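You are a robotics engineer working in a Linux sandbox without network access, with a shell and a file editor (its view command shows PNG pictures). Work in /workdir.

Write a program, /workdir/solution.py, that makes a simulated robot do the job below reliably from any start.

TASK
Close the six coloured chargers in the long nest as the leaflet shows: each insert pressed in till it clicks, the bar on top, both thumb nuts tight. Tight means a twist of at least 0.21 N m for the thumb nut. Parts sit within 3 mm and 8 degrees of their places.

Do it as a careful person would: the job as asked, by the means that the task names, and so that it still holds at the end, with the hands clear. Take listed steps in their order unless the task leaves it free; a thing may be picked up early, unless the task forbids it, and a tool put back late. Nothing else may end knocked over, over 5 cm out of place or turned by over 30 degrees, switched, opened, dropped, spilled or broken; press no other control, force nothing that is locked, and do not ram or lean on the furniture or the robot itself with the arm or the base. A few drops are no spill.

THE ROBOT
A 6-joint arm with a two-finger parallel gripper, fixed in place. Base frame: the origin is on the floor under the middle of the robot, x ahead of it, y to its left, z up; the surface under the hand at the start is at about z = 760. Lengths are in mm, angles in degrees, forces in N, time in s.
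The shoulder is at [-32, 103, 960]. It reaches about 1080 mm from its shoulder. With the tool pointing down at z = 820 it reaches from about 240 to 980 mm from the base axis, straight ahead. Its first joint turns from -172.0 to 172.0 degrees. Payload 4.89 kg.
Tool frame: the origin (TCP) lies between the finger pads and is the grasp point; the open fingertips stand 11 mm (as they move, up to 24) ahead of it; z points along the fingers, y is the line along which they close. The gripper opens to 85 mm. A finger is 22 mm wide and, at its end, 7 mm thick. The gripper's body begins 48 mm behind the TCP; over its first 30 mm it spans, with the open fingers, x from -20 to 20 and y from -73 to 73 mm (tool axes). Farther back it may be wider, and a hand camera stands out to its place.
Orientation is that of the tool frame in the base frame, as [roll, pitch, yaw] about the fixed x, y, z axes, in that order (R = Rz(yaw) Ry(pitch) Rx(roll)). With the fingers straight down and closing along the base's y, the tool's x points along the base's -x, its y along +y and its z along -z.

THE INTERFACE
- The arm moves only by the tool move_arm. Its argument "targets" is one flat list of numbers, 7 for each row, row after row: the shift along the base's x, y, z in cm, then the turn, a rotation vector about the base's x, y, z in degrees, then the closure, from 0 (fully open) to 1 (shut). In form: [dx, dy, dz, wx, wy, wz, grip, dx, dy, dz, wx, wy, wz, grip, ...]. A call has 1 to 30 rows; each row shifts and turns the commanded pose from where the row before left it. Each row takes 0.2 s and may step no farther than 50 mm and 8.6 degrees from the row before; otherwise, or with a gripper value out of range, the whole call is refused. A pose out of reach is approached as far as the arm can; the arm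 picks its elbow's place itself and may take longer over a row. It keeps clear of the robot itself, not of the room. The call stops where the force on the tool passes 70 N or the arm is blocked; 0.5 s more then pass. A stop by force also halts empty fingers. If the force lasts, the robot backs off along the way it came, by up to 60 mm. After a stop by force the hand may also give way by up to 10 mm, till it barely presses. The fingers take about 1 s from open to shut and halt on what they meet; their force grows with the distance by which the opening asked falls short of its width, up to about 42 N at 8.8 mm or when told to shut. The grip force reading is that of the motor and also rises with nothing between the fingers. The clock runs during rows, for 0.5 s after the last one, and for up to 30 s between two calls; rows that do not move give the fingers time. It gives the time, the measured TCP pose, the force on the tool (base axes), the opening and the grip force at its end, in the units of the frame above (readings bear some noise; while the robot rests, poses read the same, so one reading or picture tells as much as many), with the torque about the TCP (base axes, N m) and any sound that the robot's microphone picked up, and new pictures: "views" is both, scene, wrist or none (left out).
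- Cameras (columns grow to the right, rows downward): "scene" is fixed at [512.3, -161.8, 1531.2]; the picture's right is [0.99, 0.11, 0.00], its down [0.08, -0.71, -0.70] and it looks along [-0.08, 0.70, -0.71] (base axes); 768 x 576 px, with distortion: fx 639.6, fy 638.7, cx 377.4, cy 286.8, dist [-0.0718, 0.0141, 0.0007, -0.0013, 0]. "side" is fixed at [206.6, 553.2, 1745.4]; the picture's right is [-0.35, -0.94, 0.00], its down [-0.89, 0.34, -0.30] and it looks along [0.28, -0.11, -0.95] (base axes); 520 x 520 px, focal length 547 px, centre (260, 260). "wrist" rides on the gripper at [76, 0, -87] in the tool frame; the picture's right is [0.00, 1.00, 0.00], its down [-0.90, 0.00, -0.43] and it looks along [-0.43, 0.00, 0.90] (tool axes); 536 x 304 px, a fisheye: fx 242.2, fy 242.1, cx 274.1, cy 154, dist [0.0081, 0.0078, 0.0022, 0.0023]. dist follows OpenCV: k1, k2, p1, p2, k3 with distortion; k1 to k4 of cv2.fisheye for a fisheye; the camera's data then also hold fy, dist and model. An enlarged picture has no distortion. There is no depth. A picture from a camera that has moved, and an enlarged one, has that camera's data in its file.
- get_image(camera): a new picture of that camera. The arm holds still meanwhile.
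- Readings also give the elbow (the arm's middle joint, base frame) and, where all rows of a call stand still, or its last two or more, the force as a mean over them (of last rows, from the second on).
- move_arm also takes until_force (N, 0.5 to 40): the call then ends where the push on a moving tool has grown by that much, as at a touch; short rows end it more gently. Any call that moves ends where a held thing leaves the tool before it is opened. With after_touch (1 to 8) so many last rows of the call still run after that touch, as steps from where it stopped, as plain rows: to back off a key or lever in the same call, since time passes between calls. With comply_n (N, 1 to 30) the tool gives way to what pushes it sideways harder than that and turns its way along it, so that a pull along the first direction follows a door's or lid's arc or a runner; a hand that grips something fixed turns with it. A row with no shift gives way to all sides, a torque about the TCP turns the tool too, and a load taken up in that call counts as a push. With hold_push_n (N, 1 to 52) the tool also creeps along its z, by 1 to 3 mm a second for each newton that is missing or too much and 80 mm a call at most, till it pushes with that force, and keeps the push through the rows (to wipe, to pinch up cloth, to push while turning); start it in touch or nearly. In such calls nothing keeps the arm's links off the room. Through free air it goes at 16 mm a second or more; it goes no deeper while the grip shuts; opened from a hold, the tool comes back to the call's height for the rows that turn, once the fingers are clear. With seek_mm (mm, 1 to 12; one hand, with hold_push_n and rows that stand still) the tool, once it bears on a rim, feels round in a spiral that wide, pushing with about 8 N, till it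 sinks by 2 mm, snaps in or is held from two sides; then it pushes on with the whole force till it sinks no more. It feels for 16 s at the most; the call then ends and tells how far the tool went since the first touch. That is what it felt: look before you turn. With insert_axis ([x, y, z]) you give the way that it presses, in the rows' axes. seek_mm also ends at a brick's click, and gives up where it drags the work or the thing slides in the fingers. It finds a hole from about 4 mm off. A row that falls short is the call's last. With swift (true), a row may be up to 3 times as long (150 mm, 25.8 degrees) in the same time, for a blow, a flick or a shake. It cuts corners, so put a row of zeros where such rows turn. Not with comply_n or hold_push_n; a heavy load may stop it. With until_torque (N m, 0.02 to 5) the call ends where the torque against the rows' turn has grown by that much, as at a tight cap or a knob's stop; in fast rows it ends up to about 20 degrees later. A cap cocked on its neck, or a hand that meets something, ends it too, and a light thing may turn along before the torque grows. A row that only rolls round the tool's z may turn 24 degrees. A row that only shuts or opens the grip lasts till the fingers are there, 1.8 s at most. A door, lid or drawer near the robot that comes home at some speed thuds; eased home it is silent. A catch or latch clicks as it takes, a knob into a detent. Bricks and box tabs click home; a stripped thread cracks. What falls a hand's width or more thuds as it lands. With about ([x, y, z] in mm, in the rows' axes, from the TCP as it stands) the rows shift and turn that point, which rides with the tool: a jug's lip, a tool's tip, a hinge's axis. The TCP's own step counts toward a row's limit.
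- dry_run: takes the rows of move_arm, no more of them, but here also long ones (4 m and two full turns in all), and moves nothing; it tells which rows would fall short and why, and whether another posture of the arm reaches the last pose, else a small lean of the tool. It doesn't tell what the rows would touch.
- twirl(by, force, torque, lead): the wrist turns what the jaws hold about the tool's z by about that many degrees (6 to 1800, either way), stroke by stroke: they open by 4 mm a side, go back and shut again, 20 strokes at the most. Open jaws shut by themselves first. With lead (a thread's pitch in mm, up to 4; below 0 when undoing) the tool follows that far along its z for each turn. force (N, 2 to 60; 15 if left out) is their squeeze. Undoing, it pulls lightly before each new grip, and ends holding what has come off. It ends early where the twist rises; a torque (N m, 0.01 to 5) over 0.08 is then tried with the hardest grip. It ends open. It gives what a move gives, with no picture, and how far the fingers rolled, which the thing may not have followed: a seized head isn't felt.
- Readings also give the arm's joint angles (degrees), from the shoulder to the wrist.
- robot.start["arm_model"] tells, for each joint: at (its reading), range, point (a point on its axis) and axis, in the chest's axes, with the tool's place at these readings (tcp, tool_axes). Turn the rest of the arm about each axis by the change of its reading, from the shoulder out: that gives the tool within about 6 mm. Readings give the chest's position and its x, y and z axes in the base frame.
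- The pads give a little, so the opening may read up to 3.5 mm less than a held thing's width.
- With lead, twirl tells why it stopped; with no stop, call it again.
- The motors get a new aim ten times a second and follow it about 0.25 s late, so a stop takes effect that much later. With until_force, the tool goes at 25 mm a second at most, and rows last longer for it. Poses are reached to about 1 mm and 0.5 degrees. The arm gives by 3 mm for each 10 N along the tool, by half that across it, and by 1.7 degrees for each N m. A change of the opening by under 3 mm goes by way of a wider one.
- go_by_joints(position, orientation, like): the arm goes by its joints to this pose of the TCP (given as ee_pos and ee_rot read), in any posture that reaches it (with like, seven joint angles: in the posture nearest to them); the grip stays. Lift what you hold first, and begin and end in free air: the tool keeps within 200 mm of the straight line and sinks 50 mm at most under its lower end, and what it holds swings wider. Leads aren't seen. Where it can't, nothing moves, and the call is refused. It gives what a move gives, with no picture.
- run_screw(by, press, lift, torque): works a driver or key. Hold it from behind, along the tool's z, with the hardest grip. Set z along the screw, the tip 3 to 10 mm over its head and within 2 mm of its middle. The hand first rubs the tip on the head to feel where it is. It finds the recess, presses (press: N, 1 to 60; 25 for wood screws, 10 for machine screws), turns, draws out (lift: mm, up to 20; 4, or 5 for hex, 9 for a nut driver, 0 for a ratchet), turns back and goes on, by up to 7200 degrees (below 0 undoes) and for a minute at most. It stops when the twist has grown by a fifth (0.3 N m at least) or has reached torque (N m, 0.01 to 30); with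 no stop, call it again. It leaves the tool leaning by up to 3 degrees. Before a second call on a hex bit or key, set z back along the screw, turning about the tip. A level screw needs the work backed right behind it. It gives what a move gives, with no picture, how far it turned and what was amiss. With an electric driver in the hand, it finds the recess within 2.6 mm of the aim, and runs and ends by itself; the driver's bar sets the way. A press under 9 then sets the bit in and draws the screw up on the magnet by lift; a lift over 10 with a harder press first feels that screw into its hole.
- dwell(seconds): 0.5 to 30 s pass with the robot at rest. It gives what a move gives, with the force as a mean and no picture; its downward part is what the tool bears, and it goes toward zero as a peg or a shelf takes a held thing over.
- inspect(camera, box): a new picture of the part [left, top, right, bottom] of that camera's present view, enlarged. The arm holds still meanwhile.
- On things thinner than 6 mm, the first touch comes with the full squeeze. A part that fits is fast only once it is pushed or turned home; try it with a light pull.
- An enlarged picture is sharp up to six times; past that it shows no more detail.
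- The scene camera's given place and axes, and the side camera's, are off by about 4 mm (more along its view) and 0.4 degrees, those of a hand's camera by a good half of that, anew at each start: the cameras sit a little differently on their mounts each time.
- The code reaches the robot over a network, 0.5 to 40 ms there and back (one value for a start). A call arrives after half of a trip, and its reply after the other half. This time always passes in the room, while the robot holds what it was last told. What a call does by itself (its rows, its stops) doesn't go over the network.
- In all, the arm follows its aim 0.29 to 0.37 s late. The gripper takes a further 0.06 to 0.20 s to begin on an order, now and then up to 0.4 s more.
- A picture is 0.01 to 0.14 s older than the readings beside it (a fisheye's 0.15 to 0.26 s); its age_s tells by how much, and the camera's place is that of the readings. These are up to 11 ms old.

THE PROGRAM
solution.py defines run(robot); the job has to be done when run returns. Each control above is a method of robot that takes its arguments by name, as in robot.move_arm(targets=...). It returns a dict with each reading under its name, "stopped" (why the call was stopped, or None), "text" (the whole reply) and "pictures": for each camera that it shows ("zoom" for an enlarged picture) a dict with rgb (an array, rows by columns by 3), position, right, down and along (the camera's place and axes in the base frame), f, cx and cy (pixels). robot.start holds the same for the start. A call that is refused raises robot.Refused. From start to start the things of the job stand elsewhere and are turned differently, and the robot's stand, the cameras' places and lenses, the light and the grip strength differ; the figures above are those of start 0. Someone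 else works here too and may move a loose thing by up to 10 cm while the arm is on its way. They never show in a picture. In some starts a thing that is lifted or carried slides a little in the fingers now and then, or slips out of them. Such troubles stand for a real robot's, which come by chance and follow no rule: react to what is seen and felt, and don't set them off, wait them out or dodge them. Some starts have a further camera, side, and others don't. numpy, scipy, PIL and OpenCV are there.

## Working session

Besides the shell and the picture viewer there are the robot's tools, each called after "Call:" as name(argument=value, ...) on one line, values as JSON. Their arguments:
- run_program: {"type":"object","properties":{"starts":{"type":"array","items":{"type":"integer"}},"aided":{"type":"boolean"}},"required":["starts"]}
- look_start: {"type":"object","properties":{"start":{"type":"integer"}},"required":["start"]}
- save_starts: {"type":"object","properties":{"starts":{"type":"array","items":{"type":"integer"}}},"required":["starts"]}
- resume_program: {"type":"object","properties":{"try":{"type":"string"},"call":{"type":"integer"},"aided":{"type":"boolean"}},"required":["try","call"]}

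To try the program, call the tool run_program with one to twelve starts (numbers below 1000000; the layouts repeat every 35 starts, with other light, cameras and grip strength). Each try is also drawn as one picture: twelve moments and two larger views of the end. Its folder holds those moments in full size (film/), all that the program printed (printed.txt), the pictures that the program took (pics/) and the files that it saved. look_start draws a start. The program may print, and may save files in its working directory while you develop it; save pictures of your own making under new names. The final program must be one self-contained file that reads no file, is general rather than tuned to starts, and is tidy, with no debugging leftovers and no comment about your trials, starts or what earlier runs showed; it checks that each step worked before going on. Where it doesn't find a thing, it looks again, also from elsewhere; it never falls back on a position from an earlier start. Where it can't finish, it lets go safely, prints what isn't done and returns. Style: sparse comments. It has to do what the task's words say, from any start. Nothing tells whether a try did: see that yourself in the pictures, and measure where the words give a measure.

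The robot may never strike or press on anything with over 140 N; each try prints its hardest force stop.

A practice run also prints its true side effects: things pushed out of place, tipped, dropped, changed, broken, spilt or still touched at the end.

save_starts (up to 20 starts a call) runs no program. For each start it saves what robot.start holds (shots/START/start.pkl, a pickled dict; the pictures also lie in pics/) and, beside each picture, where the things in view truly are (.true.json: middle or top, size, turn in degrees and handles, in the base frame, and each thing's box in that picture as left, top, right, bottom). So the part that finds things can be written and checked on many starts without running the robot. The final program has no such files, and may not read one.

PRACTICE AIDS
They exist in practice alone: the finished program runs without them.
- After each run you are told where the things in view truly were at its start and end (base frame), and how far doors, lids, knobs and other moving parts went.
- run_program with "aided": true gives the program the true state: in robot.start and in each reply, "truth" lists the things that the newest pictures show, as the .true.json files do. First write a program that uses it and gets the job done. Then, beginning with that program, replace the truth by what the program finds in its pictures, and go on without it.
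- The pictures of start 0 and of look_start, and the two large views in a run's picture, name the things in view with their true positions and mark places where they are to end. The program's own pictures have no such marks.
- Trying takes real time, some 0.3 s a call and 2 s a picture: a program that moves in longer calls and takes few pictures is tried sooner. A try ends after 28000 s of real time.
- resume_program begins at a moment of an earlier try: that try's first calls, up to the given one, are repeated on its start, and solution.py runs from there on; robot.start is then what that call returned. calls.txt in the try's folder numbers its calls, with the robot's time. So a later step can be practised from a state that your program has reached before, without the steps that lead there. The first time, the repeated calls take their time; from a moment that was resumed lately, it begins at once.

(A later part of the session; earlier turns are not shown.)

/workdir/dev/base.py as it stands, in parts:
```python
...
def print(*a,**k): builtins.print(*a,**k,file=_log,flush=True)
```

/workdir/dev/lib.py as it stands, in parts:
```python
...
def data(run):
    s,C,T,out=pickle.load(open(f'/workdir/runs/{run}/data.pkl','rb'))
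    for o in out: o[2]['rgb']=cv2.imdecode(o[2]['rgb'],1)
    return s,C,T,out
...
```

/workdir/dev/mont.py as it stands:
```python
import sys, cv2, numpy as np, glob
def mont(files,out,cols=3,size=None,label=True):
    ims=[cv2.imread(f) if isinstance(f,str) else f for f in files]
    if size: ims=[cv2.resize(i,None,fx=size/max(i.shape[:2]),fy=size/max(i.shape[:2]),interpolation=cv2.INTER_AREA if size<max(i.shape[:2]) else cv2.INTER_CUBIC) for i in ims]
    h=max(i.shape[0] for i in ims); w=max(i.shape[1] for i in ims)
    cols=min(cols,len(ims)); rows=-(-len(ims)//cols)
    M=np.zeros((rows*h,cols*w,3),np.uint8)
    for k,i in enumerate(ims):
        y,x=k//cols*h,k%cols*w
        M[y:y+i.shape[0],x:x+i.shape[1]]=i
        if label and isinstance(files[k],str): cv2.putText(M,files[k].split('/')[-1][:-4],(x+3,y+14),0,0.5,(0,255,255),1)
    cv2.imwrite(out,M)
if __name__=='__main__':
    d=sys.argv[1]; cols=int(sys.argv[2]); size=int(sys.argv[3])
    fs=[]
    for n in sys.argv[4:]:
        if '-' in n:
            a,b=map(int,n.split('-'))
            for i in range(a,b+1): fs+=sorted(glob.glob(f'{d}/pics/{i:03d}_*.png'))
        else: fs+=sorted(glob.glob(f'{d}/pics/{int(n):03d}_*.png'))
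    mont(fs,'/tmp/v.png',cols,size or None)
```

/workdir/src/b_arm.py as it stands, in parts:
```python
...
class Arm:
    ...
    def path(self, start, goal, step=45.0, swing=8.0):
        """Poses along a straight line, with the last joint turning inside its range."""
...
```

```bash
cd /workdir && cat src/c_view.py
```

```text
# ---------------------------------------------------------------- shapes

TINTS = {'pale': (190, 190, 195), 'dark': (55, 55, 55), 'green': (45, 115, 70), 'brass': (200, 165, 85),
         'red': (165, 45, 40), 'yellow': (200, 165, 35), 'blue': (45, 90, 170)}
TONES = list(TINTS)
LOG_TINTS = np.log(np.array(list(TINTS.values())) + 10.0)
BRIGHTER = unit([1, 1, 1])
AGAINST_ANY = unit(LOG_TINTS - LOG_TINTS.mean(1, keepdims=True))
AGAINST_ANY[:4] = BRIGHTER, unit([0, -1, -0.5]), unit([-0.3, 1, 0.2]), unit([1, 0.7, 0])


def rounded(length, width, radius=0.0, at=(0, 0), facets=6):
    """Corners of a rounded rectangle, anticlockwise."""
    corners = []
    for k, sign in enumerate(((1, 1), (-1, 1), (-1, -1), (1, -1))):
        t = np.radians(90 * k + np.linspace(0, 90, facets + 1))
        corners += list(np.multiply(sign, [length / 2 - radius, width / 2 - radius])
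                        + radius * np.stack([np.cos(t), np.sin(t)], 1))
    corners = np.array(corners)
    return corners[norm(corners - np.roll(corners, 1, 0)) > 1e-6] + at


def lifted(xy, z):
    return np.c_[xy, np.broadcast_to(z, len(xy))]


def box_planes(low, high, T=np.eye(4)):
    return np.c_[np.r_[np.eye(3), -np.eye(3)], np.r_[-np.array(high), low]] @ inv(T)


def blocked(planes, points, eye):
    """Which points a convex body hides from the eye."""
    near, far = points @ planes[:, :3].T + planes[:, 3] + 0.2, planes[:, :3] @ eye + planes[:, 3] + 0.2
    crossing = near / (near - far + 1e-9)
    enter = np.where(near > 0, np.where(far > 0, 2, crossing), 0).max(1)
    return enter < np.where((far > 0) & (near <= 0), crossing, 1).min(1)


class Shape:
    """Convex blocks, with sample points on their edges and coloured faces."""

    def __init__(self, name, pitch=2.0):
        self.name, self.pitch = name, pitch
        self.blocks, self.corners = [], np.zeros((0, 3))
        self.edges, self.spots = np.zeros((0, 21)), np.zeros((0, 7))

    def add_edge(self, points, along, face, out, other, tones, sharp, T):
        """An edge between a face and the other one that lies beyond it, towards `out`."""
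        one, two = (TONES.index(tone) for tone in tones)
        change = unit(LOG_TINTS[one] - LOG_TINTS[two]) if one != two else BRIGHTER
        columns = [apply(T, points)] + [np.asarray(v, float) @ T[:3, :3].T for v in (along, face, out, other)]
        columns += [change, [one, two, sharp]]
        self.edges = np.r_[self.edges, np.hstack([np.broadcast_to(c, points.shape) for c in columns])]

    def add_spots(self, points, normal, tone, T):
        normal = np.broadcast_to(np.asarray(normal) @ T[:3, :3].T, points.shape)
        self.spots = np.r_[self.spots, np.c_[apply(T, points), normal, np.full(len(points), TONES.index(tone))]]

    def around(self, outline):
        steps = np.roll(outline, -1, 0) - outline
        ends = np.cumsum(norm(steps))
        count = max(8, int(ends[-1] / self.pitch))
        s = (np.arange(count) + 0.5) / count * ends[-1]
        k = np.searchsorted(ends, s)
        along = lifted(unit(steps[k]), 0)
        return outline[k] + steps[k] - along[:, :2] * (ends[k] - s)[:, None], along, np.cross(along, UP)

    def within(self, outline, margin=1.0):
        low, high = outline.min(0) + margin, outline.max(0) - margin
        step = min(1.7 * self.pitch, np.sqrt(np.prod(high - low) / 12))
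        points = grid(*(np.linspace(a, b, max(2, int((b - a) / step) + 1)) for a, b in zip(low, high)))
        contour = outline.astype(np.float32)
        return points[[cv2.pointPolygonTest(contour, tuple(p), True) > margin - 0.01 for p in points]]

    def prism(self, outline, bottom, top, tone, side=None, T=np.eye(4), sharp=True, ends=2):
        side = side or tone
        xy, along, out = self.around(outline)
        for z, face in ((top, UP), (bottom, -UP))[:ends]:
            self.add_edge(lifted(xy, z), along, face, out, out, (tone, side), sharp, T)
            self.add_spots(lifted(self.within(outline), z), face, tone, T)
        normals = np.cross(lifted(unit(np.roll(outline, -1, 0) - outline), 0), UP)
        levels = np.linspace(bottom, top, 2 * max(1, int((top - bottom) / self.pitch)) + 1)[1::2]
        for corner, before, after in zip(outline, np.roll(normals, 1, 0), normals):
            self.add_edge(lifted([corner] * len(levels), levels), UP, before, np.cross(UP, before), after,
                          (side, side), False, T)
        for z in levels[::2]:
            self.add_spots(lifted(xy[::2], z), out[::2], side, T)
        walls = np.c_[normals, -dot(normals[:, :2], outline)]
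        self.blocks.append(np.r_[walls, [[0, 0, 1, -top], [0, 0, -1, bottom]]] @ inv(T))
        self.corners = np.r_[self.corners, apply(T, np.r_[lifted(outline, bottom), lifted(outline, top)])]
        return self

    def patch(self, outline, z, tone, ground, T=np.eye(4), filled=True):
        """A flat mark or opening on a face."""
        xy, along, out = self.around(outline)
        self.add_edge(lifted(xy, z), along, UP, -out, UP, (ground, tone), True, T)
        contour, local = outline.astype(np.float32), apply(inv(T), self.spots[:, :3])
        self.spots = self.spots[[abs(p[2] - z) > 0.5 or cv2.pointPolygonTest(contour, tuple(p[:2]), True) < -0.8
                                 for p in local]]
        if filled:
            self.add_spots(lifted(self.within(outline), z), UP, tone, T)
        return self

    @property
    def middle(self):
        return (self.corners.min(0) + self.corners.max(0)) / 2

    def contours(self, eye):
        """Edges that show from the eye: point, direction, way out, expected change of colour inwards."""
        point, along, face, out, other, change, (one, two, sharp) = (*np.split(self.edges[:, :18], 6, 1),
                                                                     self.edges[:, 18:].astype(int).T)
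        sight = unit(eye - point)
        first, second = dot(face, sight) > 0, dot(other, sight) > 0
        crease = first & second
        wide = np.minimum(dot(face, sight), dot(other, sight)) > 0.15
        keep = np.where(crease, (sharp > 0) & wide, first | second)
        keep |= crease & ~wide & (sharp > 0) & (dot(face, sight) > 0.3)
        change = np.where((crease & wide)[:, None], change, AGAINST_ANY[np.where(first, one, two)])
        keep[keep] = ~self.hides(point[keep], eye)
        return point[keep], along[keep], np.where(first[:, None], out, face)[keep], change[keep]

    def faces(self, eye):
        point, normal, tone = self.spots[:, :3], self.spots[:, 3:6], self.spots[:, 6].astype(int)
        keep = dot(normal, unit(eye - point)) > 0.25
        keep[keep] = ~self.hides(point[keep], eye)
        return point[keep], tone[keep]

    def hides(self, points, eye):
        return np.any([blocked(planes, points, eye) for planes in self.blocks], 0)


def casing_shape(colour):
    shape = Shape(colour + ' casing').prism(rounded(39.3, 20.4, 10.2), -38, 0, colour, ends=1)
    shape.corners = np.r_[shape.corners, lifted(rounded(14, 6), -57)]
    return shape.patch(rounded(36.3, 17.5, 8.75), 0, colour, colour)


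def insert_shape():
    """Origin on the cap; the yellow transformer faces +y, the green board -y."""
    shape = Shape('insert').prism(rounded(37.3, 16.4, 8.2), -3, 0, 'pale', sharp=False)
    shape.patch(rounded(12.5, 5), 0, 'dark', 'pale', filled=False)
    shape.prism(rounded(29.4, 13), -34, -3, 'dark', sharp=False).prism(rounded(32, 14), -35.3, -34, 'green', sharp=False)
    shape.patch(rounded(12.6, 11.3, at=(-1.8, 22)), 6.5, 'yellow', 'dark', rot('x', -90))
    shape.patch(rounded(26.5, 29.5, at=(0, -18.7)), 6.5, 'green', 'dark', rot('x', 90))
    shape.corners = np.r_[shape.corners, [[-11, 0, -39.5]]]
    return shape


def nut_shape():
    return Shape('thumb nut').prism(rounded(29.7, 29.7, 14.85), -16, 0, 'brass').patch(
        rounded(8.8, 8.8, 4.4), 0, 'dark', 'brass', filled=False)


def bar_shape():
    shape = Shape('bar', 3.0).prism(rounded(320, 26), -12, 0, 'pale')
    for x in (-STUD, STUD):
        shape.patch(rounded(10, 10, 5, (x, 0)), 0, 'dark', 'pale', filled=False)
    return shape


def nest_shape():
    shape = Shape('nest', 4.0).prism(rounded(330, 70, 4, facets=2), -NEST_HEIGHT, 0, 'pale', 'dark')
    shape.edges, shape.spots = shape.edges[shape.edges[:, 2] > -1], shape.spots[shape.spots[:, 2] > -1]
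    for x in POCKETS:
        shape.patch(rounded(24.5, 43.3, 12.25, (x, 0)), 0, 'pale', 'pale', filled=False)
    for x in (-STUD, STUD):
        shape.blocks += [box_planes((x - 9, -9, 0), (x + 9, 9, 28)), box_planes((x - 5, -5, 0), (x + 5, 5, 52))]
    return shape


def tray_shape():
    shape = Shape('tray', 8.0).prism(rounded(350, 200, 10, facets=2), -TRAY_HEIGHT, 0, 'dark')
    for x in 46 * (np.arange(6) - 2.5):
        shape.patch(rounded(15, 34, at=(x, 0)), 0, 'dark', 'dark', filled=False)
        shape.patch(rounded(22, 41, at=(x, -66)), 0, 'dark', 'dark', filled=False)
    return shape


NEST_HEIGHT, TRAY_HEIGHT, STUD, STUD_HEIGHT = 41.0, 28.0, 142.0, 51.0
POCKETS = 38.0 * (np.arange(6) - 2.5)
ORDER = ('blue', 'red', 'yellow', 'yellow', 'blue', 'red')
CASINGS = {colour: casing_shape(colour) for colour in ORDER}
INSERT, NUT, BAR, NEST, TRAY = insert_shape(), nut_shape(), bar_shape(), nest_shape(), tray_shape()


class Thing:
    def __init__(self, shape, pose):
        self.shape, self.pose = shape, pose

    @property
    def middle(self):
        return apply(self.pose, self.shape.middle)

    def hides(self, points, eye):
        back = inv(self.pose)
        return self.shape.hides(apply(back, points), apply(back, eye))


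def finger_boxes(opening):
    tip, gap = tip_ahead(opening), opening / 2
    boxes = [((-11, gap, tip - 38), (11, gap + 7, tip)), ((-9, gap, tip - 38), (9, gap + 13, tip - 6)),
             ((-14, gap + 1, tip - 60), (14, gap + 27, tip - 38)), ((-20, 0, -95), (20, 60 + gap / 3, -52))]
    return boxes + [((low[0], -high[1], low[2]), (high[0], -low[1], high[2])) for low, high in boxes]


# ---------------------------------------------------------------- pictures

HAND_CAMERA = frame([76, 0, -87]) @ rot('y', -25.5) @ rot('z', 90)


class Mount:
    """A camera's error of place, shared by its pictures."""

    def __init__(self):
        self.error = np.eye(4)


def ramp(x, low, high):
    return np.clip((x - low) / (high - low), 0, 1)


def likeness(rgb):
    """How well colours pass for each of the tones."""
    r, g, b = np.moveaxis(np.log(rgb + 10.0), -1, 0)
    light = rgb.max(-1)
    grey = ramp(np.maximum(np.abs(r - g), np.abs(g - b)), 0.4, 0.2)
    golden = ramp(r - g, -0.25, -0.1) * ramp(r - g, 0.55, 0.35)
    glare = 0.7 * ramp(rgb[..., :2].min(-1), 225, 245)
    return np.stack([grey * ramp(light, 60, 130), ramp(g - r, 0.45, 0.2) * ramp(r - b, 0.5, 0.3) * ramp(light, 160, 110),
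                     ramp(g - r, 0.1, 0.3) * ramp(g - b, -0.05, 0.08),
                     np.maximum(golden * ramp(r - b, 0.25, 0.45), glare), ramp(r - g, 0.3, 0.55),
                     np.maximum(golden * ramp(g - b, 0.25, 0.6), 0.5 * glare),
                     ramp(b - r, 0.25, 0.5) * ramp(b - g, 0.05, 0.2)], -1)


class View:
    def __init__(self, picture, mount, tool=None, opening=0.0):
        self.rgb, self.mount = picture['rgb'], mount
        self.fingers = [box_planes(np.subtract(low, 1), np.add(high, 1), tool) for low, high in finger_boxes(opening)
                        if tool is not None]
        u, _, vt = np.linalg.svd(np.stack([picture['right'], picture['down'], picture['along']], 1))
        self.given = frame(picture['position'])
        self.given[:3, :3] = u @ vt
        self.focal = np.array([picture['f'], picture.get('fy', picture['f'])])
        self.centre = np.array([picture['cx'], picture['cy']])
        self.model, self.dist = picture.get('model'), picture.get('dist')
        self.size = np.array(self.rgb.shape[1::-1])

    @property
    def camera(self):
        return self.given @ self.mount.error

    def pixels(self, local):
        xy = local[..., :2] / np.maximum(local[..., 2:], 1.0)
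        if self.model == 'fisheye':
            r = norm(xy)[..., None] + 1e-9
            t = np.arctan(r)
            xy = xy / r * t * (1 + sum(k * t ** (2 * i + 2) for i, k in enumerate(self.dist)))
        elif self.model:
            r2 = np.minimum(dot(xy, xy), 2.0)[..., None]
            xy = xy * (1 + self.dist[0] * r2 + self.dist[1] * r2 ** 2)
        return xy * self.focal + self.centre

    def project(self, points):
        camera = self.camera
        return self.pixels((points - place(camera)) @ camera[:3, :3])

    def scale(self, point):
        """Pixels per mm."""
        return self.focal[0] / norm(point - place(self.camera))

    def holds(self, points, border=3):
        uv = self.project(points)
        return np.all((uv > border) & (uv < self.size - 1 - border), -1)

    def shows(self, points, others=()):
        seen, eye = self.holds(points), place(self.camera)
        for planes in self.fingers:
            seen[seen] = ~blocked(planes, points[seen], eye)
        for thing in others:
            seen[seen] = ~thing.hides(points[seen], eye)
        return seen

    def colours(self, uv):
        uv = np.asarray(uv, np.float32)
        return cv2.remap(self.rgb, uv[..., 0], uv[..., 1], cv2.INTER_LINEAR,
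                         borderMode=cv2.BORDER_REPLICATE).astype(np.float32)
```

```bash
cd /workdir && cat src/d_fit.py src/e_find.py
```

```text
# ---------------------------------------------------------------- fitting shapes to pictures

PROFILE = np.linspace(-1, 1, 41)


def edge_strength(step, change):
    """Steps of log colour, weighed against the expected change."""
    size = np.maximum(dot(step, change), 0.3 * norm(step))
    return size ** 2 / (size ** 2 + 0.2 ** 2)


def neighbours(thing, others):
    """The things that can stand in front of this one."""
    def radius(t):
        return norm(t.shape.corners - t.shape.middle).max()
    return [t for t in others if t is not thing and norm(t.middle - thing.middle) < radius(t) + radius(thing) + 25]


def trace(thing, view, others, reach):
    """The thing's visible edges, and the picture's edge strength across each, out to `reach` mm."""
    points, along, out, change = thing.shape.contours(apply(inv(thing.pose), place(view.camera)))
    points, along, out = apply(thing.pose, points), along @ thing.pose[:3, :3].T, out @ thing.pose[:3, :3].T
    seen = view.shows(points, others) & (norm(np.cross(along, unit(points - place(view.camera)))) > 0.25)
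    if seen.sum() < 6:
        return None
    points, along, out, change = points[seen], along[seen], out[seen], change[seen]
    uv, scale = view.project(points), view.scale(points.mean(0))
    along = unit(view.project(points + 0.1 * along) - uv)
    across = along[:, ::-1] * [1, -1]
    across *= np.where(dot(across, view.project(points + 0.1 * out) - uv) > 0, 1, -1)[:, None]
    step = reach * scale * (PROFILE[1] - PROFILE[0])
    span = max(1, int(round(1.8 / step)))
    offsets = step * np.arange(-(len(PROFILE) // 2) - span, len(PROFILE) // 2 + span + 1)
    line = uv[:, None] + offsets[:, None] * across[:, None]
    rgb = (view.colours(line + 0.8 * along[:, None]) + view.colours(line - 0.8 * along[:, None])) / 2
    slope = norm(ndimage.gaussian_filter1d(rgb, max(0.6, 0.7 / step), axis=1, order=1, mode='nearest')) + 1e-3
    crest = (slope / ndimage.maximum_filter1d(slope, 2 * span + 1, axis=1))[:, span:-span] ** 4
    logs = np.log(rgb + 10)
    return points, across / scale, crest * edge_strength(logs[:, :-2 * span] - logs[:, 2 * span:], change[:, None]), scale


def motions(points, basis):
    """How points move for small shifts (mm) and turns (degrees) of a frame."""
    axes = basis[:3, :3].T[:, None]
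    return np.concatenate([np.broadcast_to(axes, (3, *points.shape)), np.radians(np.cross(axes, points - place(basis)))])


def best_sample(strength, weight, slopes, reach, spread, rounds=4, count=400):
    """A wide random search for the small motion that puts the most edges on edges."""
    random = np.random.default_rng(0)
    rows, centre, width = np.arange(len(strength)), np.zeros(len(spread)), spread
    for blur in np.geomspace(3, 1, rounds):
        soft = np.pad(ndimage.gaussian_filter1d(ndimage.maximum_filter1d(strength, int(blur) | 1, axis=1), blur, axis=1)
                      * weight[:, None], ((0, 0), (1, 1)), mode='mean')
        tries = centre + width * random.standard_normal((count, len(spread)))
        tries[0] = centre
        index = np.clip((tries @ slopes.T / reach + 1) * (len(PROFILE) // 2) + 1.5, 0, len(PROFILE) + 1).astype(int)
        merit = soft[rows, index].sum(1) / weight.sum() - 0.002 * np.sum((tries / spread) ** 2, 1)
        best = tries[np.argsort(-merit)[:count // 25]]
        centre, width = best[:4].mean(0), 1.2 * best.std(0)
    return centre


def fit(thing, views, others=(), spread=(2, 2, 2, 3, 3, 3), basis=None, reaches=(4.0, 2.0), mount=None):
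    """Moves the thing until its edges lie on those in the views; can also correct the camera's mount."""
    basis = frame(thing.middle) if basis is None else basis
    spread = np.r_[spread, [2.5, 2.5, 2.5, 0.3, 0.3, 0.3] if mount else []] + 1e-3
    others, moved = neighbours(thing, others), np.zeros(len(spread))
    for level, reach in enumerate(reaches):
        strength, weight, slopes = [], [], []
        for view in views:
            traced = trace(thing, view, others, reach)
            if traced:
                points, across, values, scale = traced
                moves = motions(points, basis)
                if mount:
                    moves = np.r_[moves, -motions(points, view.camera) * (view.mount is mount)]
                slopes.append(dot(view.project(points + 0.1 * moves) - view.project(points), across).T / 0.1)
                strength.append(values)
                weight.append(np.full(len(points), min(scale, 5.0)))
        if not strength:
            break
        strength, weight, slopes = np.concatenate(strength), np.concatenate(weight), np.concatenate(slopes)
        change = best_sample(strength, weight, slopes, reach, spread) if level == 0 else np.zeros(len(spread))
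        for width in reach * np.geomspace(0.2, 0.1, 6):
            gap = reach * PROFILE - (slopes @ change)[:, None]
            pull = strength ** 2 * np.exp(-0.5 * (gap / width) ** 2)
            trust = 0.1 * weight ** 2 * pull.max(1)
            target = (pull * gap).sum(1) / (pull.sum(1) + 1e-6)
            change += np.linalg.solve(slopes.T @ (trust[:, None] * slopes) + np.diag(spread ** -2.0),
                                      slopes.T @ (trust * target) - (moved + change) / spread ** 2)
        moved += change
        thing.pose = basis @ frame(change[:3], change[3:6]) @ inv(basis) @ thing.pose
        if mount:
            mount.error = mount.error @ frame(change[6:9], change[9:])
    return thing


def agreement(thing, views, others=()):
    """Shares of the thing's visible edges and colours that the views bear out."""
    others = neighbours(thing, others)
    edges, tones = np.zeros(2), np.zeros((len(TONES), 2))
    for view in views:
        scale = view.scale(thing.middle)
        traced = trace(thing, view, others, 2 * (0.25 + 0.9 / scale))
        if not traced:
            continue
        edges += scale * np.array([traced[2][:, np.abs(PROFILE) <= 0.5].max(1).sum(), len(traced[2])])
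        points, tone = thing.shape.faces(apply(inv(thing.pose), place(view.camera)))
        points = apply(thing.pose, points)
        seen = view.shows(points, others)
        if seen.any():
            alike = likeness(view.colours(view.project(points[seen])[None])[0])[np.arange(seen.sum()), tone[seen]]
            np.add.at(tones, tone[seen], scale * np.c_[alike, np.ones(len(alike))])
    weight = np.sqrt(tones[:, 1])
    return edges[0] / (edges[1] + 10), weight @ (tones[:, 0] / (tones[:, 1] + 1e-6)) / (weight.sum() + 1e-6)


def rating(thing, views, others=()):
    edges, colours = agreement(thing, views, others)
    return edges * colours


class Plan:
    """A picture redrawn as seen from above on a level plane, for matching top views of shapes."""

    def __init__(self, view, centre, half, cell):
        self.view, self.centre, self.cell = view, centre, cell
        self.count = int(half / cell)
        steps = cell * np.arange(-self.count, self.count + 1)
        points = centre + lifted(grid(steps, steps), 0)
        size = (len(steps), len(steps))
        blur = 0.4 * cell * view.scale(centre)
        uv = view.project(points).reshape(*size, 2).astype(np.float32)
        rgb = cv2.remap(cv2.GaussianBlur(view.rgb, (0, 0), blur), uv[..., 0], uv[..., 1], cv2.INTER_LINEAR,
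                        borderMode=cv2.BORDER_REPLICATE).astype(np.float32)
        self.valid = view.holds(points).reshape(size)
        self.tones = likeness(rgb)
        self.slopes = np.stack(np.gradient(np.log(rgb + 10), axis=(0, 1))) * 2.5
        self.layers = {}

    def layer(self, key):
        if key not in self.layers:
            if isinstance(key, int):
                values = self.tones[..., key]
            else:
                turn = np.radians(22.5 * key[0])
                inwards = -(np.cos(turn) * self.slopes[0] + np.sin(turn) * self.slopes[1]) @ np.float32(key[1:])
                sideways = (np.sin(turn) * self.slopes[0] - np.cos(turn) * self.slopes[1]) @ np.float32(key[1:])
                size = np.maximum(inwards - 1.5 * np.abs(sideways), 0) ** 2
                values = cv2.dilate(np.float32(size / (size + 0.15 ** 2)), np.ones((3, 3), np.uint8))
            values = np.pad(np.where(self.valid, values * 100, 20).astype(np.uint16), 80, constant_values=20)
            self.layers[key] = [[values[i::2, j::2].copy() for j in (0, 1)] for i in (0, 1)]
        return self.layers[key]

    def tally(self, points, keys):
        total = np.zeros((self.count, self.count), np.uint16)
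        for (i, j), key in zip(np.rint(points[:, :2] / self.cell).astype(int) + 80, keys):
            total += self.layer(key)[i % 2][j % 2][i // 2:i // 2 + self.count, j // 2:j // 2 + self.count]
        return total / np.float32(100 * len(points))

    def matches(self, shape, rest, yaws, count, least):
        """Likely poses of a shape that rests as given, with its top in this plane."""
        eye = apply(inv(rest), 1e4 * UP)
        (points, _, out, change), (spots, tone) = shape.contours(eye), shape.faces(eye)
        top = apply(rest, shape.corners)[:, 2].max()
        middle = np.r_[apply(rest, shape.middle)[:2], top]
        some, few = slice(None, None, len(points) // 60 + 1), slice(None, None, len(spots) // 30 + 1)
        best, best_yaw = np.zeros((2, self.count, self.count), np.float32)
        for yaw in yaws:
            T = rot('z', yaw) @ frame(-middle) @ rest
            sectors = np.rint(heading(out[some] @ T[:3, :3].T) / 22.5).astype(int) % 16
            score = self.tally(apply(T, points[some]), [(s, *c) for s, c in zip(sectors, change[some].round(2))])
            score *= self.tally(apply(T, spots[few]), tone[few].tolist())
            best_yaw[score > best] = yaw
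            best = np.maximum(best, score)
        peaks = np.argwhere((best == ndimage.maximum_filter(best, 7)) & (best > least))
        peaks = sorted(map(tuple, peaks), key=lambda p: -best[p])[:count]
        return [(best[p], frame(self.centre + self.cell * np.r_[2 * np.array(p) - self.count, 0])
                 @ rot('z', best_yaw[p]) @ frame(-middle) @ rest) for p in peaks]
# ---------------------------------------------------------------- finding things

HALF_TURN, FULL_TURN = np.arange(0, 180, 10), np.arange(0, 360, 10)
UPRIGHT = np.eye(4)


def ways_to_rest(shape):
    """Attitude, yaws to try, and the height of the top over the bench for a part on bench, tray or nest."""
    if shape is INSERT:
        return [(UPRIGHT, HALF_TURN, (38, 49, 68))] + [(rot('x', turn), FULL_TURN, (16.5, 44.5, 57.5)) for turn in (87, -87)]
    if shape is NUT:
        return [(UPRIGHT, [0], (16, 42, 57))]
    return [(UPRIGHT, HALF_TURN, (57, 62, 65)), (rot('x', 90), FULL_TURN, (20.4, 48.4, 61.4))]


def on_level(view, point, z):
    eye = place(view.camera)
    return eye + (point - eye) * (z - eye[2]) / (point[2] - eye[2])


def aimed_at(view, z):
    camera = view.camera
    return on_level(view, apply(camera, np.r_[(view.size / 2 - view.centre) / view.focal, 1]), z)


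def covers(thing, point, margin=0.0):
    local, corners = apply(inv(thing.pose), point)[..., :2], thing.shape.corners[:, :2]
    return np.all((local > corners.min(0) - margin) & (local < corners.max(0) + margin), -1)


def find_large(shape, height, views, half, others=()):
    """The best match for the tray, the nest or the bar, with its rating."""
    cell = 2.5 if shape is BAR else 3.5
    yaws = np.arange(0, 360 if shape is TRAY else 180, 2.5)
    found = []
    for view in views:
        plan = Plan(view, aimed_at(view, height), half, cell)
        for _, pose in plan.matches(shape, UPRIGHT, yaws, 3, 0.1):
            thing = fit(Thing(shape, pose), [view], others, (6, 6, 0, 0, 0, 1.5), reaches=(14, 7))
            found.append((rating(thing, [view], others), thing))
    return max(found, key=lambda f: f[0], default=(0.0, None))


def better_flip(thing, views, others):
    turned = Thing(thing.shape, thing.pose @ rot('z', 180))
    return max((thing, turned), key=lambda t: rating(t, views, others))


def find_parts(shapes, views, bench, tray, nest, others):
    """Candidates for the loose parts, best first, as (rating, thing)."""
    guesses = []
    for view in views:
        half = 0.55 * view.size[0] / view.scale(aimed_at(view, bench))
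        plans = [Plan(view, aimed_at(view, bench + height), half, 1.0) for height in (17, 48)]
        for shape in shapes:
            for rest, yaws, tops in ways_to_rest(shape):
                plan = plans[rest is UPRIGHT]
                for score, pose in plan.matches(shape, rest, yaws, 8 if rest is UPRIGHT else 4, 0.3):
                    top = np.r_[apply(pose, shape.middle)[:2], plan.centre[2]]
                    for support, height in enumerate(tops):
                        at = on_level(view, top, bench + height)
                        if support == (2 if covers(nest, at, -3) else 1 if covers(tray, at, -6) else 0):
                            guesses.append((score, Thing(shape, frame(at - top) @ pose)))
    found, tried = [], []
    for _, thing in sorted(guesses, key=lambda g: -g[0]):
        if any(t.shape is thing.shape and norm(t.middle - thing.middle) < 7
               and (thing.shape is NUT or angle(axis(t.pose, 'z'), axis(thing.pose, 'z')) < 25) for t in tried):
            continue
        tried.append(Thing(thing.shape, thing.pose))
        near = [view for view in views if view.holds(thing.middle, -10)]
        standing = thing.shape is INSERT and axis(thing.pose, 'z')[2] > 0.5
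        tilt = 12 if standing else 3
        fit(thing, near, others, (2, 2, 2, tilt, tilt, 0 if thing.shape is NUT else 4), frame(place(thing.pose)) if standing
            else None, (5, 3))
        if standing:
            thing = better_flip(thing, near, others)
        found.append((rating(thing, near, others), thing))
    kept = []
    for score, thing in sorted(found, key=lambda f: -f[0]):
        if score > 0.25 and all(norm(thing.middle - t.middle) > 17 for _, t in kept):
            kept.append((score, thing))
    return kept
```

```bash
cd /workdir && cat dev/lib.py dev/devhead.py dev/e10.py dev/e9.py; cat /tmp/a2.py
```

```text
import sys, json, glob, pickle, numpy as np, cv2
sys.path.insert(0,'/workdir/dev')
from mont import mont
np.set_printoptions(suppress=True,linewidth=170,precision=2)
def load_pic(png):
    d=json.load(open(png[:-4]+'.json')); d['rgb']=cv2.imread(png)[...,::-1].copy()
    for k in ('position','right','down','along'): d[k]=np.array(d[k],float)
    return d
def truth(s):
    T={}
    for f in glob.glob(f'/workdir/shots/{s}/pics/*.true.json'):
        for t in json.load(open(f))['things']: T[(t['name'],tuple(t['centre']))]=t
    return list(T.values())
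def source(*names): return '\n\n'.join(open(f'/workdir/src/{n}.py').read().rstrip('\n')+'\n' for n in names)
def data(run):
    s,C,T,out=pickle.load(open(f'/workdir/runs/{run}/data.pkl','rb'))
    for o in out: o[2]['rgb']=cv2.imdecode(o[2]['rgb'],1)
    return s,C,T,out
def overlay(thing,view,others=(),img=None,col=(255,0,255),k=1):
    import builtins
    G=sys._getframe(1).f_globals
    img=cv2.resize(view.rgb[...,::-1],None,fx=k,fy=k,interpolation=cv2.INTER_CUBIC) if img is None else img
    p=thing.shape.contours(G['apply'](G['inv'](thing.pose),G['place'](view.camera)))[0]
    p=G['apply'](thing.pose,p); p=p[view.shows(p,G['neighbours'](thing,others))]
    for u in view.project(p): cv2.circle(img,tuple(np.rint(((u+.5)*k-.5)*8).astype(int)),9,col,-1,cv2.LINE_AA,3)
    return img
import builtins, pickle, time, json
np.set_printoptions(suppress=True,linewidth=170,precision=2)
_log=open('log.txt','w') if __name__!='offline' else None
def log(*a,**k): builtins.print(*a,**k,file=_log,flush=True)
def show(a,tag=''):
    r=a.reply
    log(tag,'t',r['time'],r['ee_pos'],r['ee_rot'],'F',r['contact_force'],'w',r['width'],r['finger_force'],'stop:',(r['stopped'] or '')[:70],r.get('heard',''))
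def cam_zoom(robot,X,half,cam='scene'):
    sc=robot.start['pictures'].get(cam) or robot.get_image(camera=cam)['pictures'][cam]
    uv=View(sc,Mount()).project(np.array(X,float)); h=half*sc['f']/((np.array(X)-sc['position'])@sc['along']); H,W=sc['rgb'].shape[:2]
    return robot.inspect(camera=cam,box=[int(max(0,uv[0]-h*W/H)),int(max(0,uv[1]-h)),int(min(W,uv[0]+h*W/H)),int(min(H,uv[1]+h))])
def tr(r,name,near):
    T=[t for t in r.get('truth',[]) if name in t['name']]
    if not T: return None
    t=min(T,key=lambda t:np.linalg.norm(np.array(t['centre'])-near)); return t['name'],t['centre'],t['yaw'],t['tilt'],t['foot_top_z']
def run(robot):
    a=Arm(robot); fish=View(robot.start['pictures']['wrist'],Mount())
    D=pickle.load(open('/workdir/dev/layouts.pkl','rb')); s,C,T=D[min(D,key=lambda k:norm(np.array(k)-robot.start['ee_pos'][:2]))]
    TR=flat(*C,BENCH,-45); out=[]
    def look(tag,X,half,dist,toward=UP):
        X=np.array(X,float); h=max(45,242*np.arctan(half/dist))
        home=unit((a.base-X)*[1,1,0])
        g=grid(np.arange(0,1.5,.1),np.arange(-180,180,15),np.arange(h+1,max(h+2,186-h),20),[1,1.25,1.5])
        ray=-unit(unit(toward)+g[:,:1]*home)
        P=a.pose_at(X-ray*dist*g[:,3:],ray,g[:,1])@rot('y',25.5-np.degrees((154-g[:,2])/242))@shift(-76,0,87)
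        tips=apply(P,np.array([[0,-50,15],[0,50,15],[0,73,-60],[0,-73,-60],[97,0,-84],[-55,0,-85],[0,0,-240.]]))
        loc=apply(inv(TR),tips.reshape(-1,3)).reshape(tips.shape)
        ok=a.reaches(P,8)&(tips[...,2].min(1)>875)&((loc[...,1]-165-loc[...,2]*.57).max(1)<-40)
        cost=g[:,3]*200+g[:,0]*300+np.abs(a.posture(P)[1]-a.posture(a.aim)[1])/6+angle(axis(P,'z'),-UP)+1e6*~ok
        if not ok.any(): log('no station',tag); return
        k=cost.argmin(); a.move(P[k],rest=2); v=g[k,2]
        r=robot.inspect(camera='wrist',box=[int(274-h),int(v-h),int(274+h),int(v+h)])
        p=r['pictures']['zoom']; p['rgb']=cv2.imencode('.png',p['rgb'])[1]
        out.append((tag,X,p,a.pose.copy(),a.opening)); log(tag,g[k],a.reply['stopped'])
    look('over',apply(TR,np.array([0,-60,0.])),320,480)
    for x,y in ((-200,70),(10,70),(220,70),(220,-170),(10,-170),(-200,-170)): look('tile',apply(TR,np.array([x,y,0.])),175,420)
    nest=[t for t in T if 'nest' in t['name']][0]; N=flat(*nest['centre'][:2],802,nest['yaw'])
    for sx,sy in ((-1,-1),(-1,1),(1,1),(1,-1)): look('nest',apply(N,np.array([sx*70,0,0.])),110,270,UP+.5*sy*axis(N,'y'))
    seen=set()
    for t in sorted(T,key=lambda t:heading(np.array(t['centre'][:2])-C)):
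        kind=t['name'].split()[1]; key=(kind,t['centre'][2])
        if kind=='nest' or (key in seen and key in (('casing',793),('insert',789),('nut',793))): continue
        seen.add(key); P=flat(*t['centre'],t['yaw'])
        for sg in (-1,1):
            if kind=='bar': look(t['name'],apply(P,np.array([sg*110,0,6.])),70,250,UP+.3*sg*axis(P,'y'))
            else: look(t['name'],np.array(t['centre'])+UP*8,45,240,UP+.5*sg*axis(P,'y'))
    pickle.dump((s,C,T,out),open('data.pkl','wb'))
def run(robot):
    a=Arm(robot)
    N=flat(338.0,482.45,802,-25.62); up=lambda T,h:shift(z=h)@T
    def snap(X,name,half=50):
        r=cam_zoom(robot,X,half); log('   ',tr(r,name,np.array(X)))
    def hand(): r=robot.inspect(camera='wrist',box=[274-60,180-60,274+60,180+60]); log('  hand',tr(r,'insert',place(a.pose)),place(a.pose))
    a.closure=.6
    def press(c):
        P=flat(*c,802+26+24,64.38)@TOOL_DOWN
        a.move(up(a.aim,40),up(P,25)); a.grip(0); a.move(up(P,-5),step=3,until_force=15); show(a,'press'); a.move(up(P,50)); snap(place(P)-[0,0,30],'insert')
    a.move(up(a.aim,40))
    for _ in range(3):
        a.move(flat(595,343,930,128)@TOOL_DOWN,rest=2); a.grip(48); t=tr(robot.get_image(camera='wrist'),'insert',np.array([595,320,767])); log(t)
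        I=flat(*t[1][:2],767.6,t[2])@rot('x',87)@shift(z=19.5)
        tilt=np.radians(45)
        z=np.array([0,-np.cos(tilt),-np.sin(tilt)]); x=np.array([0,np.sin(tilt),-np.cos(tilt)])
        g=np.eye(4); g[:3,:3]=np.stack([x,np.cross(z,x),z],1); g[:3,3]=np.array([0,0,-1.5])-z*(23-5.5)+x*5.5
        G=I@g; corner=apply(G,np.array([-11,0,23.])); log('corner',corner,a.reaches(G),a.posture(G))
        a.move(up(G,25)); a.settle(up(G,25)); a.move(up(a.aim,-27),step=4,until_force=5); show(a,'down'); log(place(G))
        if a.pose[2,3]>G[2,3]+5: continue
        a.move(up(a.aim,.8)); hand(); a.grip(0); show(a,'grip'); hand()
        if a.opening>20: break
    a.move(up(G,110),rest=2); hand(); show(a,'lifted')
    c=(252.9,524.5)
    P=flat(*c,828,64.38)@g; log(a.reaches(P),a.posture(P))
    a.move(up(P,90)); a.move(up(P,45),rest=2); hand(); show(a,'over'); snap(np.r_[c,850],'insert')
    for u,v in ((0,0),(0,1.5),(0,-1.5),(1.5,0),(-1.5,0),(1.5,1.5),(-1.5,-1.5),(1.5,-1.5),(-1.5,1.5)):
        P=flat(*c,828,64.38)@shift(u,v)@g
        a.move(up(P,45)); a.settle(up(P,45)); a.move(up(a.aim,-45),step=3,until_force=3); show(a,'touch'); log(place(P)); snap(np.r_[c,835],'insert')
        if a.pose[2,3]-P[2,3]<20:
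            hand(); a.grip(46); a.move(up(a.aim,50)); snap(np.r_[c,830],'insert')
            press(c); break
import sys,time; sys.path.insert(0,'dev')
from lib import *
exec(source('a_head','b_arm','c_view','d_fit','e_find'))
for r in map(int,sys.argv[1:]):
    s,C,T,out=data(f'015_start{r}'); m=Mount(); m.error,N=pickle.load(open(f'/tmp/cal{r}.pkl','rb')); V=[(o[0],View(o[2],m,o[3],o[4])) for o in out]
    nest=Thing(NEST,N); W=[v for n,v in V if n in('tile',)]; t0=time.time()
    sc=View(pickle.load(open(f'shots/{r}/start.pkl','rb'))['pictures']['scene'],Mount())
    q0,t1=find_large(TRAY,788,[sc],550); q,tray=find_large(TRAY,788,[V[0][1]],350); q2,n2=find_large(NEST,801,[V[0][1]],350);  q3,bar=find_large(BAR,798,[V[0][1]],350)
    fit(tray,W,spread=(3,3,2,0,0,1)); fit(bar,W,spread=(3,3,2,1,.5,1))
    print(r,'tray %.2f %.2f'%(q0,q),place(t1.pose)-place(tray.pose),place(tray.pose)-np.r_[C,0],'%.1f %.1f'%(heading(axis(t1.pose,'x')),heading(axis(tray.pose,'x'))),'nest %.2f'%q2,place(n2.pose)-place(N),'bar %.2f'%q3,place(bar.pose),'%.1fs'%(time.time()-t0)); t0=time.time()
    F=find_parts([*CASINGS.values(),INSERT,NUT],W,760,tray,nest,[tray,nest]); used=set(); good=[]; bad=[]
    for q,t in F:
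        k=min(range(len(T)),key=lambda k:norm(t.middle-T[k]['centre'])+1e3*(t.shape.name not in T[k]['name'])); e=t.middle-T[k]['centre']
        if norm(e)<8: used.add(k); good.append((q,t,e,T[k]))
        else: bad.append('%s %.2f %s'%(t.shape.name,q,apply(inv(tray.pose),t.middle).round()))
    print('   %.1fs'%(time.time()-t0),'good',' '.join('%s%.2f'%(t.shape.name[0],q)+('' if norm(e)<2.2 else str(e.round(1)))+('' if abs(angle(axis(t.pose,'z'),UP)-tt['tilt'])<7 else '<%d/%d>'%(angle(axis(t.pose,'z'),UP),tt['tilt'])) for q,t,e,tt in good))
    print('   bad',bad[:5],'MISSED',[(t['name'],t['centre'],t['tilt']) for k,t in enumerate(T) if k not in used and t['name'][-3:] not in('bar','est')])
    pickle.dump((tray.pose,bar.pose,[(t.shape.name,t.pose) for q,t,e,tt in good]),open(f'/tmp/parts{r}.pkl','wb'))
```

View /workdir/start0/pics/000_scene.png

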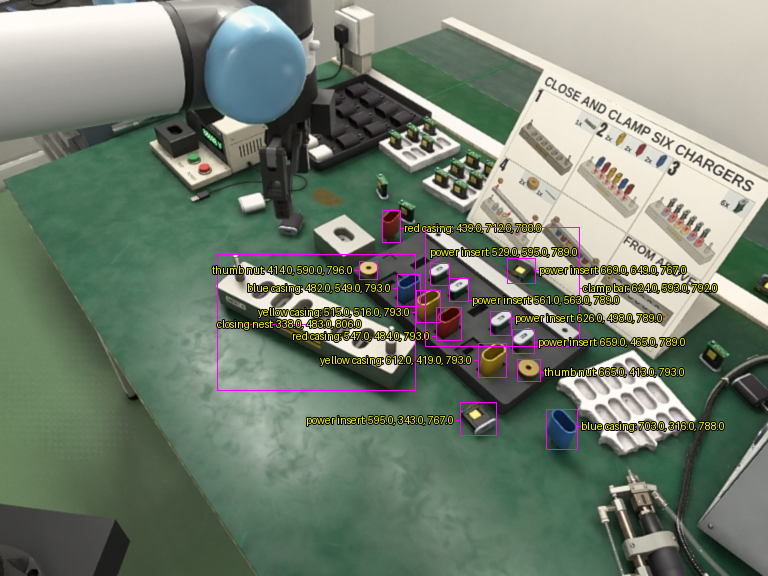

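```bash
cd /workdir && cat /tmp/a1.py /tmp/a3.py /tmp/a4.py dev/mont.py; cat shots/0/pics/000_scene.true.json | head -c 2500; python3 - <<'E'
import sys; sys.path.insert(0,'dev')
from lib import *
s,C,T,out=data('015_start12')
print([o[0] for o in out])
mont([o[2]['rgb'][...,::-1] for o in out[:9]],3,440) if False else None
import inspect; print(inspect.getsource(mont))
E
```

```text
import sys,time; sys.path.insert(0,'dev')
from lib import *
t0=time.time(); exec(source('a_head','b_arm','c_view','d_fit')); print('load',time.time()-t0,[(s.name,len(s.edges),len(s.spots)) for s in (INSERT,NUT,BAR,NEST,TRAY,CASINGS['red'])])
for r in (1,2,4,5,6,8,12,13,15,18):
    s,C,T,out=data(f'015_start{r}'); m=Mount(); V=[(o[0],View(o[2],m,o[3],o[4])) for o in out]
    t=[t for t in T if 'nest' in t['name']][0]
    nest=Thing(NEST,flat(*t['centre'][:2],802,t['yaw'])); W=[v for n,v in V if n in('nest','tile','over')]
    t0=time.time(); fit(nest,W,spread=(3,3,2,.2,.2,1),reaches=(6,3,1.5,1.5),mount=m)
    print(r,place(nest.pose),turn_of(nest.pose),t['centre'],t['yaw'],place(m.error),turn_of(m.error),np.array(agreement(nest,W)),'%.1fs'%(time.time()-t0))
    pickle.dump((m.error,nest.pose),open(f'/tmp/cal{r}.pkl','wb'))
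    print('     ',[ (place(fit(Thing(NEST,nest.pose),[v],spread=(2,2,0,0,0,1)).pose)-place(nest.pose))[:2].round(2).tolist() for n,v in V if n=='nest'])
mont([overlay(nest,v) for n,v in V if n=='nest'],'/tmp/v.png',2)
import sys,time; sys.path.insert(0,'dev')
from lib import *
exec(source('a_head','b_arm','c_view','d_fit','e_find'))
SH={s.name:s for s in [*CASINGS.values(),INSERT,NUT]}
def cases(starts):
    for r in starts:
        s,C,T,out=data(f'015_start{r}'); m=Mount(); m.error,N=pickle.load(open(f'/tmp/cal{r}.pkl','rb')); TR,B,P=pickle.load(open(f'/tmp/parts{r}.pkl','rb'))
        things=[Thing(SH[n],p) for n,p in P]; others=[Thing(NEST,N),Thing(TRAY,TR),Thing(BAR,B)]+things
        for t in things:
            W=[View(o[2],m,o[3],o[4]) for o in out if t.shape.name in o[0] and norm(o[1]-UP*8-t.middle)<12]
            if W: yield r,t,W,others,min(T,key=lambda q:norm(t.middle-q['centre']))
if __name__=='__main__':
    ims=[]
    for r,t,W,others,tt in cases((2,4,12,15)):
        if t.shape is not INSERT: continue
        fit(t,W,others,(2,2,2,8,8,4),reaches=(5,2.5,1.2))
        print(r,t.middle-tt['centre'],'%.1f'%angle(axis(t.pose,'z'),UP),tt['tilt'],np.array(agreement(t,W,others)))
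        v=W[0]; c=v.project(t.middle).astype(int); im=overlay(t,v,others); ims.append(cv2.getRectSubPix(im,(320,320),tuple(map(float,c))))
    mont(ims[:20],'/tmp/v.png',5,380)
exec(open('/tmp/a3.py').read().split("if __name__")[0])
D=dict(cl=37.3,cw=16.4,ct=3,ul=12.5,uw=5,bl=29.4,by1=6.5,by0=6.5,z1=34,z2=35.3,pl=32,pw=14,py=0,px=0,tl=12.6,tw=11.3,tx=-1.8,tz=22,ty=6.5,gl=26.5,g0=4,g1=33.5,gy=6.5)
def make(d):
    globals().update({'_'+k:v for k,v in d.items()})
    shape = Shape('insert').prism(rounded(_cl, _cw, _cw/2), -_ct, 0, 'pale', sharp=False)
    shape.patch(rounded(_ul, _uw), 0, 'dark', 'pale', filled=False)
    shape.prism(rounded(_bl, _by1+_by0,at=(0,(_by1-_by0)/2)), -_z1, -_ct, 'dark', sharp=False,ends=0).prism(rounded(_pl, _pw,at=(_px,_py)), -_z2, -_z1, 'green', sharp=False)
    shape.patch(rounded(_tl, _tw, at=(_tx, _tz)), max(_ty,_by1), 'yellow', 'dark', rot('x', -90))
    shape.patch(rounded(_gl, _g1-_g0, at=(0, -(_g0+_g1)/2)), max(_gy,_by0), 'green', 'dark', rot('x', 90))
    shape.corners = np.r_[shape.corners, [[-11, 0, -39.5]]]
    return shape
K=[]
for r,t,W,others,tt in cases((1,2,4,5,6,8,12,13,15,18)):
    if t.shape is not INSERT or tt['centre'][2] not in (767,789): continue
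    at=t.middle
    if tt['tilt']>80:
        R=min((rot('z',tt['yaw']+f)@rot('x',s) for f in (0,180) for s in (87,-87)),key=lambda R:norm(turn_of(R@inv(t.pose))))
    else:
        t=better_flip(t,W,others); R=min((rot('z',tt['yaw']+f) for f in (0,180)),key=lambda R:norm(turn_of(R@inv(t.pose))))
    others=[o for o in others[:3]]
    t.pose=frame(at)@R@frame(-INSERT.middle); K.append((t,W,others,tt))
print(len(K))
def score(d):
    sh=make(d); tot=0
    for t,W,others,tt in K:
        for v in W:
            tr=trace(Thing(sh,t.pose),v,others,1.5)
            if tr: tot+=((tr[2]*np.exp(-.5*(PROFILE*1.5/.3)**2)).max(1)).mean()
    return tot/len(K)/2
for rnd in range(4):
    sh=make(D)
    for t,W,o,tt in K: t.shape=sh; fit(t,W,o,(1.5,1.5,1.5,.2,.2,2),reaches=(3,1.5))
    best=score(D)
    for k in D:
        for sg in (1,-1):
            imp=False
            for st in (.2,.5,1.0) if rnd<2 else (.15,.3):
                d={**D,k:D[k]+sg*st}; q=score(d)
                if q>best+2e-4: best=q; cand=d; imp=True
            if imp: D=cand; break
    print('%.3f'%best,{k:round(v,2) for k,v in D.items()},flush=True)
print(np.array([[t.pose[2,3],tt['tilt'],axis(t.pose,'y')[2]] for t,W,o,tt in K]).T.round(1))
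mont([cv2.getRectSubPix(overlay(t,W[k],o),(320,320),tuple(map(float,W[k].project(t.middle)))) for t,W,o,tt in K[:10] for k in (0,1)],'/tmp/v.png',5,380)
import sys, cv2, numpy as np, glob
def mont(files,out,cols=3,size=None,label=True):
    ims=[cv2.imread(f) if isinstance(f,str) else f for f in files]
    if size: ims=[cv2.resize(i,None,fx=size/max(i.shape[:2]),fy=size/max(i.shape[:2]),interpolation=cv2.INTER_AREA if size<max(i.shape[:2]) else cv2.INTER_CUBIC) for i in ims]
    h=max(i.shape[0] for i in ims); w=max(i.shape[1] for i in ims)
    cols=min(cols,len(ims)); rows=-(-len(ims)//cols)
    M=np.zeros((rows*h,cols*w,3),np.uint8)
    for k,i in enumerate(ims):
        y,x=k//cols*h,k%cols*w
        M[y:y+i.shape[0],x:x+i.shape[1]]=i
        if label and isinstance(files[k],str): cv2.putText(M,files[k].split('/')[-1][:-4],(x+3,y+14),0,0.5,(0,255,255),1)
    cv2.imwrite(out,M)
if __name__=='__main__':
    d=sys.argv[1]; cols=int(sys.argv[2]); size=int(sys.argv[3])
    fs=[]
    for n in sys.argv[4:]:
        if '-' in n:
            a,b=map(int,n.split('-'))
            for i in range(a,b+1): fs+=sorted(glob.glob(f'{d}/pics/{i:03d}_*.png'))
        else: fs+=sorted(glob.glob(f'{d}/pics/{int(n):03d}_*.png'))
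    mont(fs,'/tmp/v.png',cols,size or None)
{"time_s": 0.0, "things": [{"name": "closing nest", "centre": [338.0, 483.0, 806.0], "size": [330.0, 70.0, 93.0], "yaw": -26.0, "tilt": 0, "foot_top_z": [760.0, 853.0], "box": [217, 254, 415, 390]}, {"name": "blue casing", "centre": [703.0, 316.0, 788.0], "size": [37.0, 20.0, 57.0], "yaw": 126.0, "tilt": 0, "foot_top_z": [760.0, 817.0], "box": [546, 409, 577, 449]}, {"name": "red casing", "centre": [439.0, 712.0, 788.0], "size": [37.0, 20.0, 57.0], "yaw": -119.0, "tilt": 0, "foot_top_z": [760.0, 817.0], "box": [382, 210, 400, 242]}, {"name": "yellow casing", "centre": [515.0, 516.0, 793.0], "size": [37.0, 20.0, 57.0], "yaw": 45.0, "tilt": 0, "foot_top_z": [765.0, 822.0], "box": [416, 290, 440, 322]}, {"name": "yellow casing", "centre": [612.0, 419.0, 793.0], "size": [37.0, 20.0, 57.0], "yaw": 45.0, "tilt": 0, "foot_top_z": [765.0, 822.0], "box": [478, 343, 506, 377]}, {"name": "blue casing", "centre": [482.0, 549.0, 793.0], "size": [37.0, 20.0, 57.0], "yaw": 45.0, "tilt": 0, "foot_top_z": [765.0, 822.0], "box": [397, 274, 420, 306]}, {"name": "red casing", "centre": [547.0, 484.0, 793.0], "size": [37.0, 20.0, 57.0], "yaw": 45.0, "tilt": 0, "foot_top_z": [765.0, 822.0], "box": [436, 307, 461, 340]}, {"name": "clamp bar", "centre": [624.0, 593.0, 792.0], "size": [320.0, 26.0, 12.0], "yaw": -45.0, "tilt": 0, "foot_top_z": [786.0, 798.0], "box": [425, 227, 579, 346]}, {"name": "power insert", "centre": [669.0, 649.0, 767.0], "size": [38.0, 16.0, 40.0], "yaw": 144.0, "tilt": 87, "foot_top_z": [758.0, 777.0], "box": [507, 258, 535, 283]}, {"name": "power insert", "centre": [529.0, 595.0, 789.0], "size": [38.0, 16.0, 40.0], "yaw": 45.0, "tilt": 0, "foot_top_z": [769.0, 809.0], "box": [430, 263, 449, 285]}, {"name": "power insert", "centre":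 [561.0, 563.0, 789.0], "size": [38.0, 16.0, 40.0], "yaw": 45.0, "tilt": 0, "foot_top_z": [769.0, 809.0], "box": [449, 278, 468, 301]}, {"name": "power insert", "centre": [595.0, 343.0, 767.0], "size": [38.0, 16.0, 40.0], "yaw": 38.0, "tilt": 87, "foot_top_z": [758.0, 777.0], "box": [460, 402, 496, 435]}, {"name": "power insert", "centre": [626.0, 498.0, 789.0], "size": [38.0, 16.0, 40.0], "yaw": 45.0, "tilt": 0, "foot_top_z": [769.0, 809.0], "box": [490, 311, 511, 335]}, {"name": "power insert", "centre": [659.0, 465.0, 789.0], "size": [38.0, 16.0, 40.0], "yaw": 45.0, "tilt": 0, "foot_top_z": [769.0, 809.0], "box": [512, 329, 534, 353]}, {"name": "thumb nut", "centre": [414.0, 590.0, 796.0], "size": [30.0, 30.0, 16.0], "yaw": ['over', 'tile', 'tile', 'tile', 'tile', 'tile', 'tile', 'nest', 'nest', 'nest', 'nest', 'yellow casing', 'yellow casing', 'power insert', 'power insert', 'power insert', 'power insert', 'power insert', 'power insert', 'thumb nut', 'thumb nut', 'power insert', 'power insert', 'clamp bar', 'clamp bar', 'power insert', 'power insert', 'power insert', 'power insert']
def mont(files,out,cols=3,size=None,label=True):
    ims=[cv2.imread(f) if isinstance(f,str) else f for f in files]
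    if size: ims=[cv2.resize(i,None,fx=size/max(i.shape[:2]),fy=size/max(i.shape[:2]),interpolation=cv2.INTER_AREA if size<max(i.shape[:2]) else cv2.INTER_CUBIC) for i in ims]
    h=max(i.shape[0] for i in ims); w=max(i.shape[1] for i in ims)
    cols=min(cols,len(ims)); rows=-(-len(ims)//cols)
    M=np.zeros((rows*h,cols*w,3),np.uint8)
    for k,i in enumerate(ims):
        y,x=k//cols*h,k%cols*w
        M[y:y+i.shape[0],x:x+i.shape[1]]=i
        if label and isinstance(files[k],str): cv2.putText(M,files[k].split('/')[-1][:-4],(x+3,y+14),0,0.5,(0,255,255),1)
    cv2.imwrite(out,M)
```

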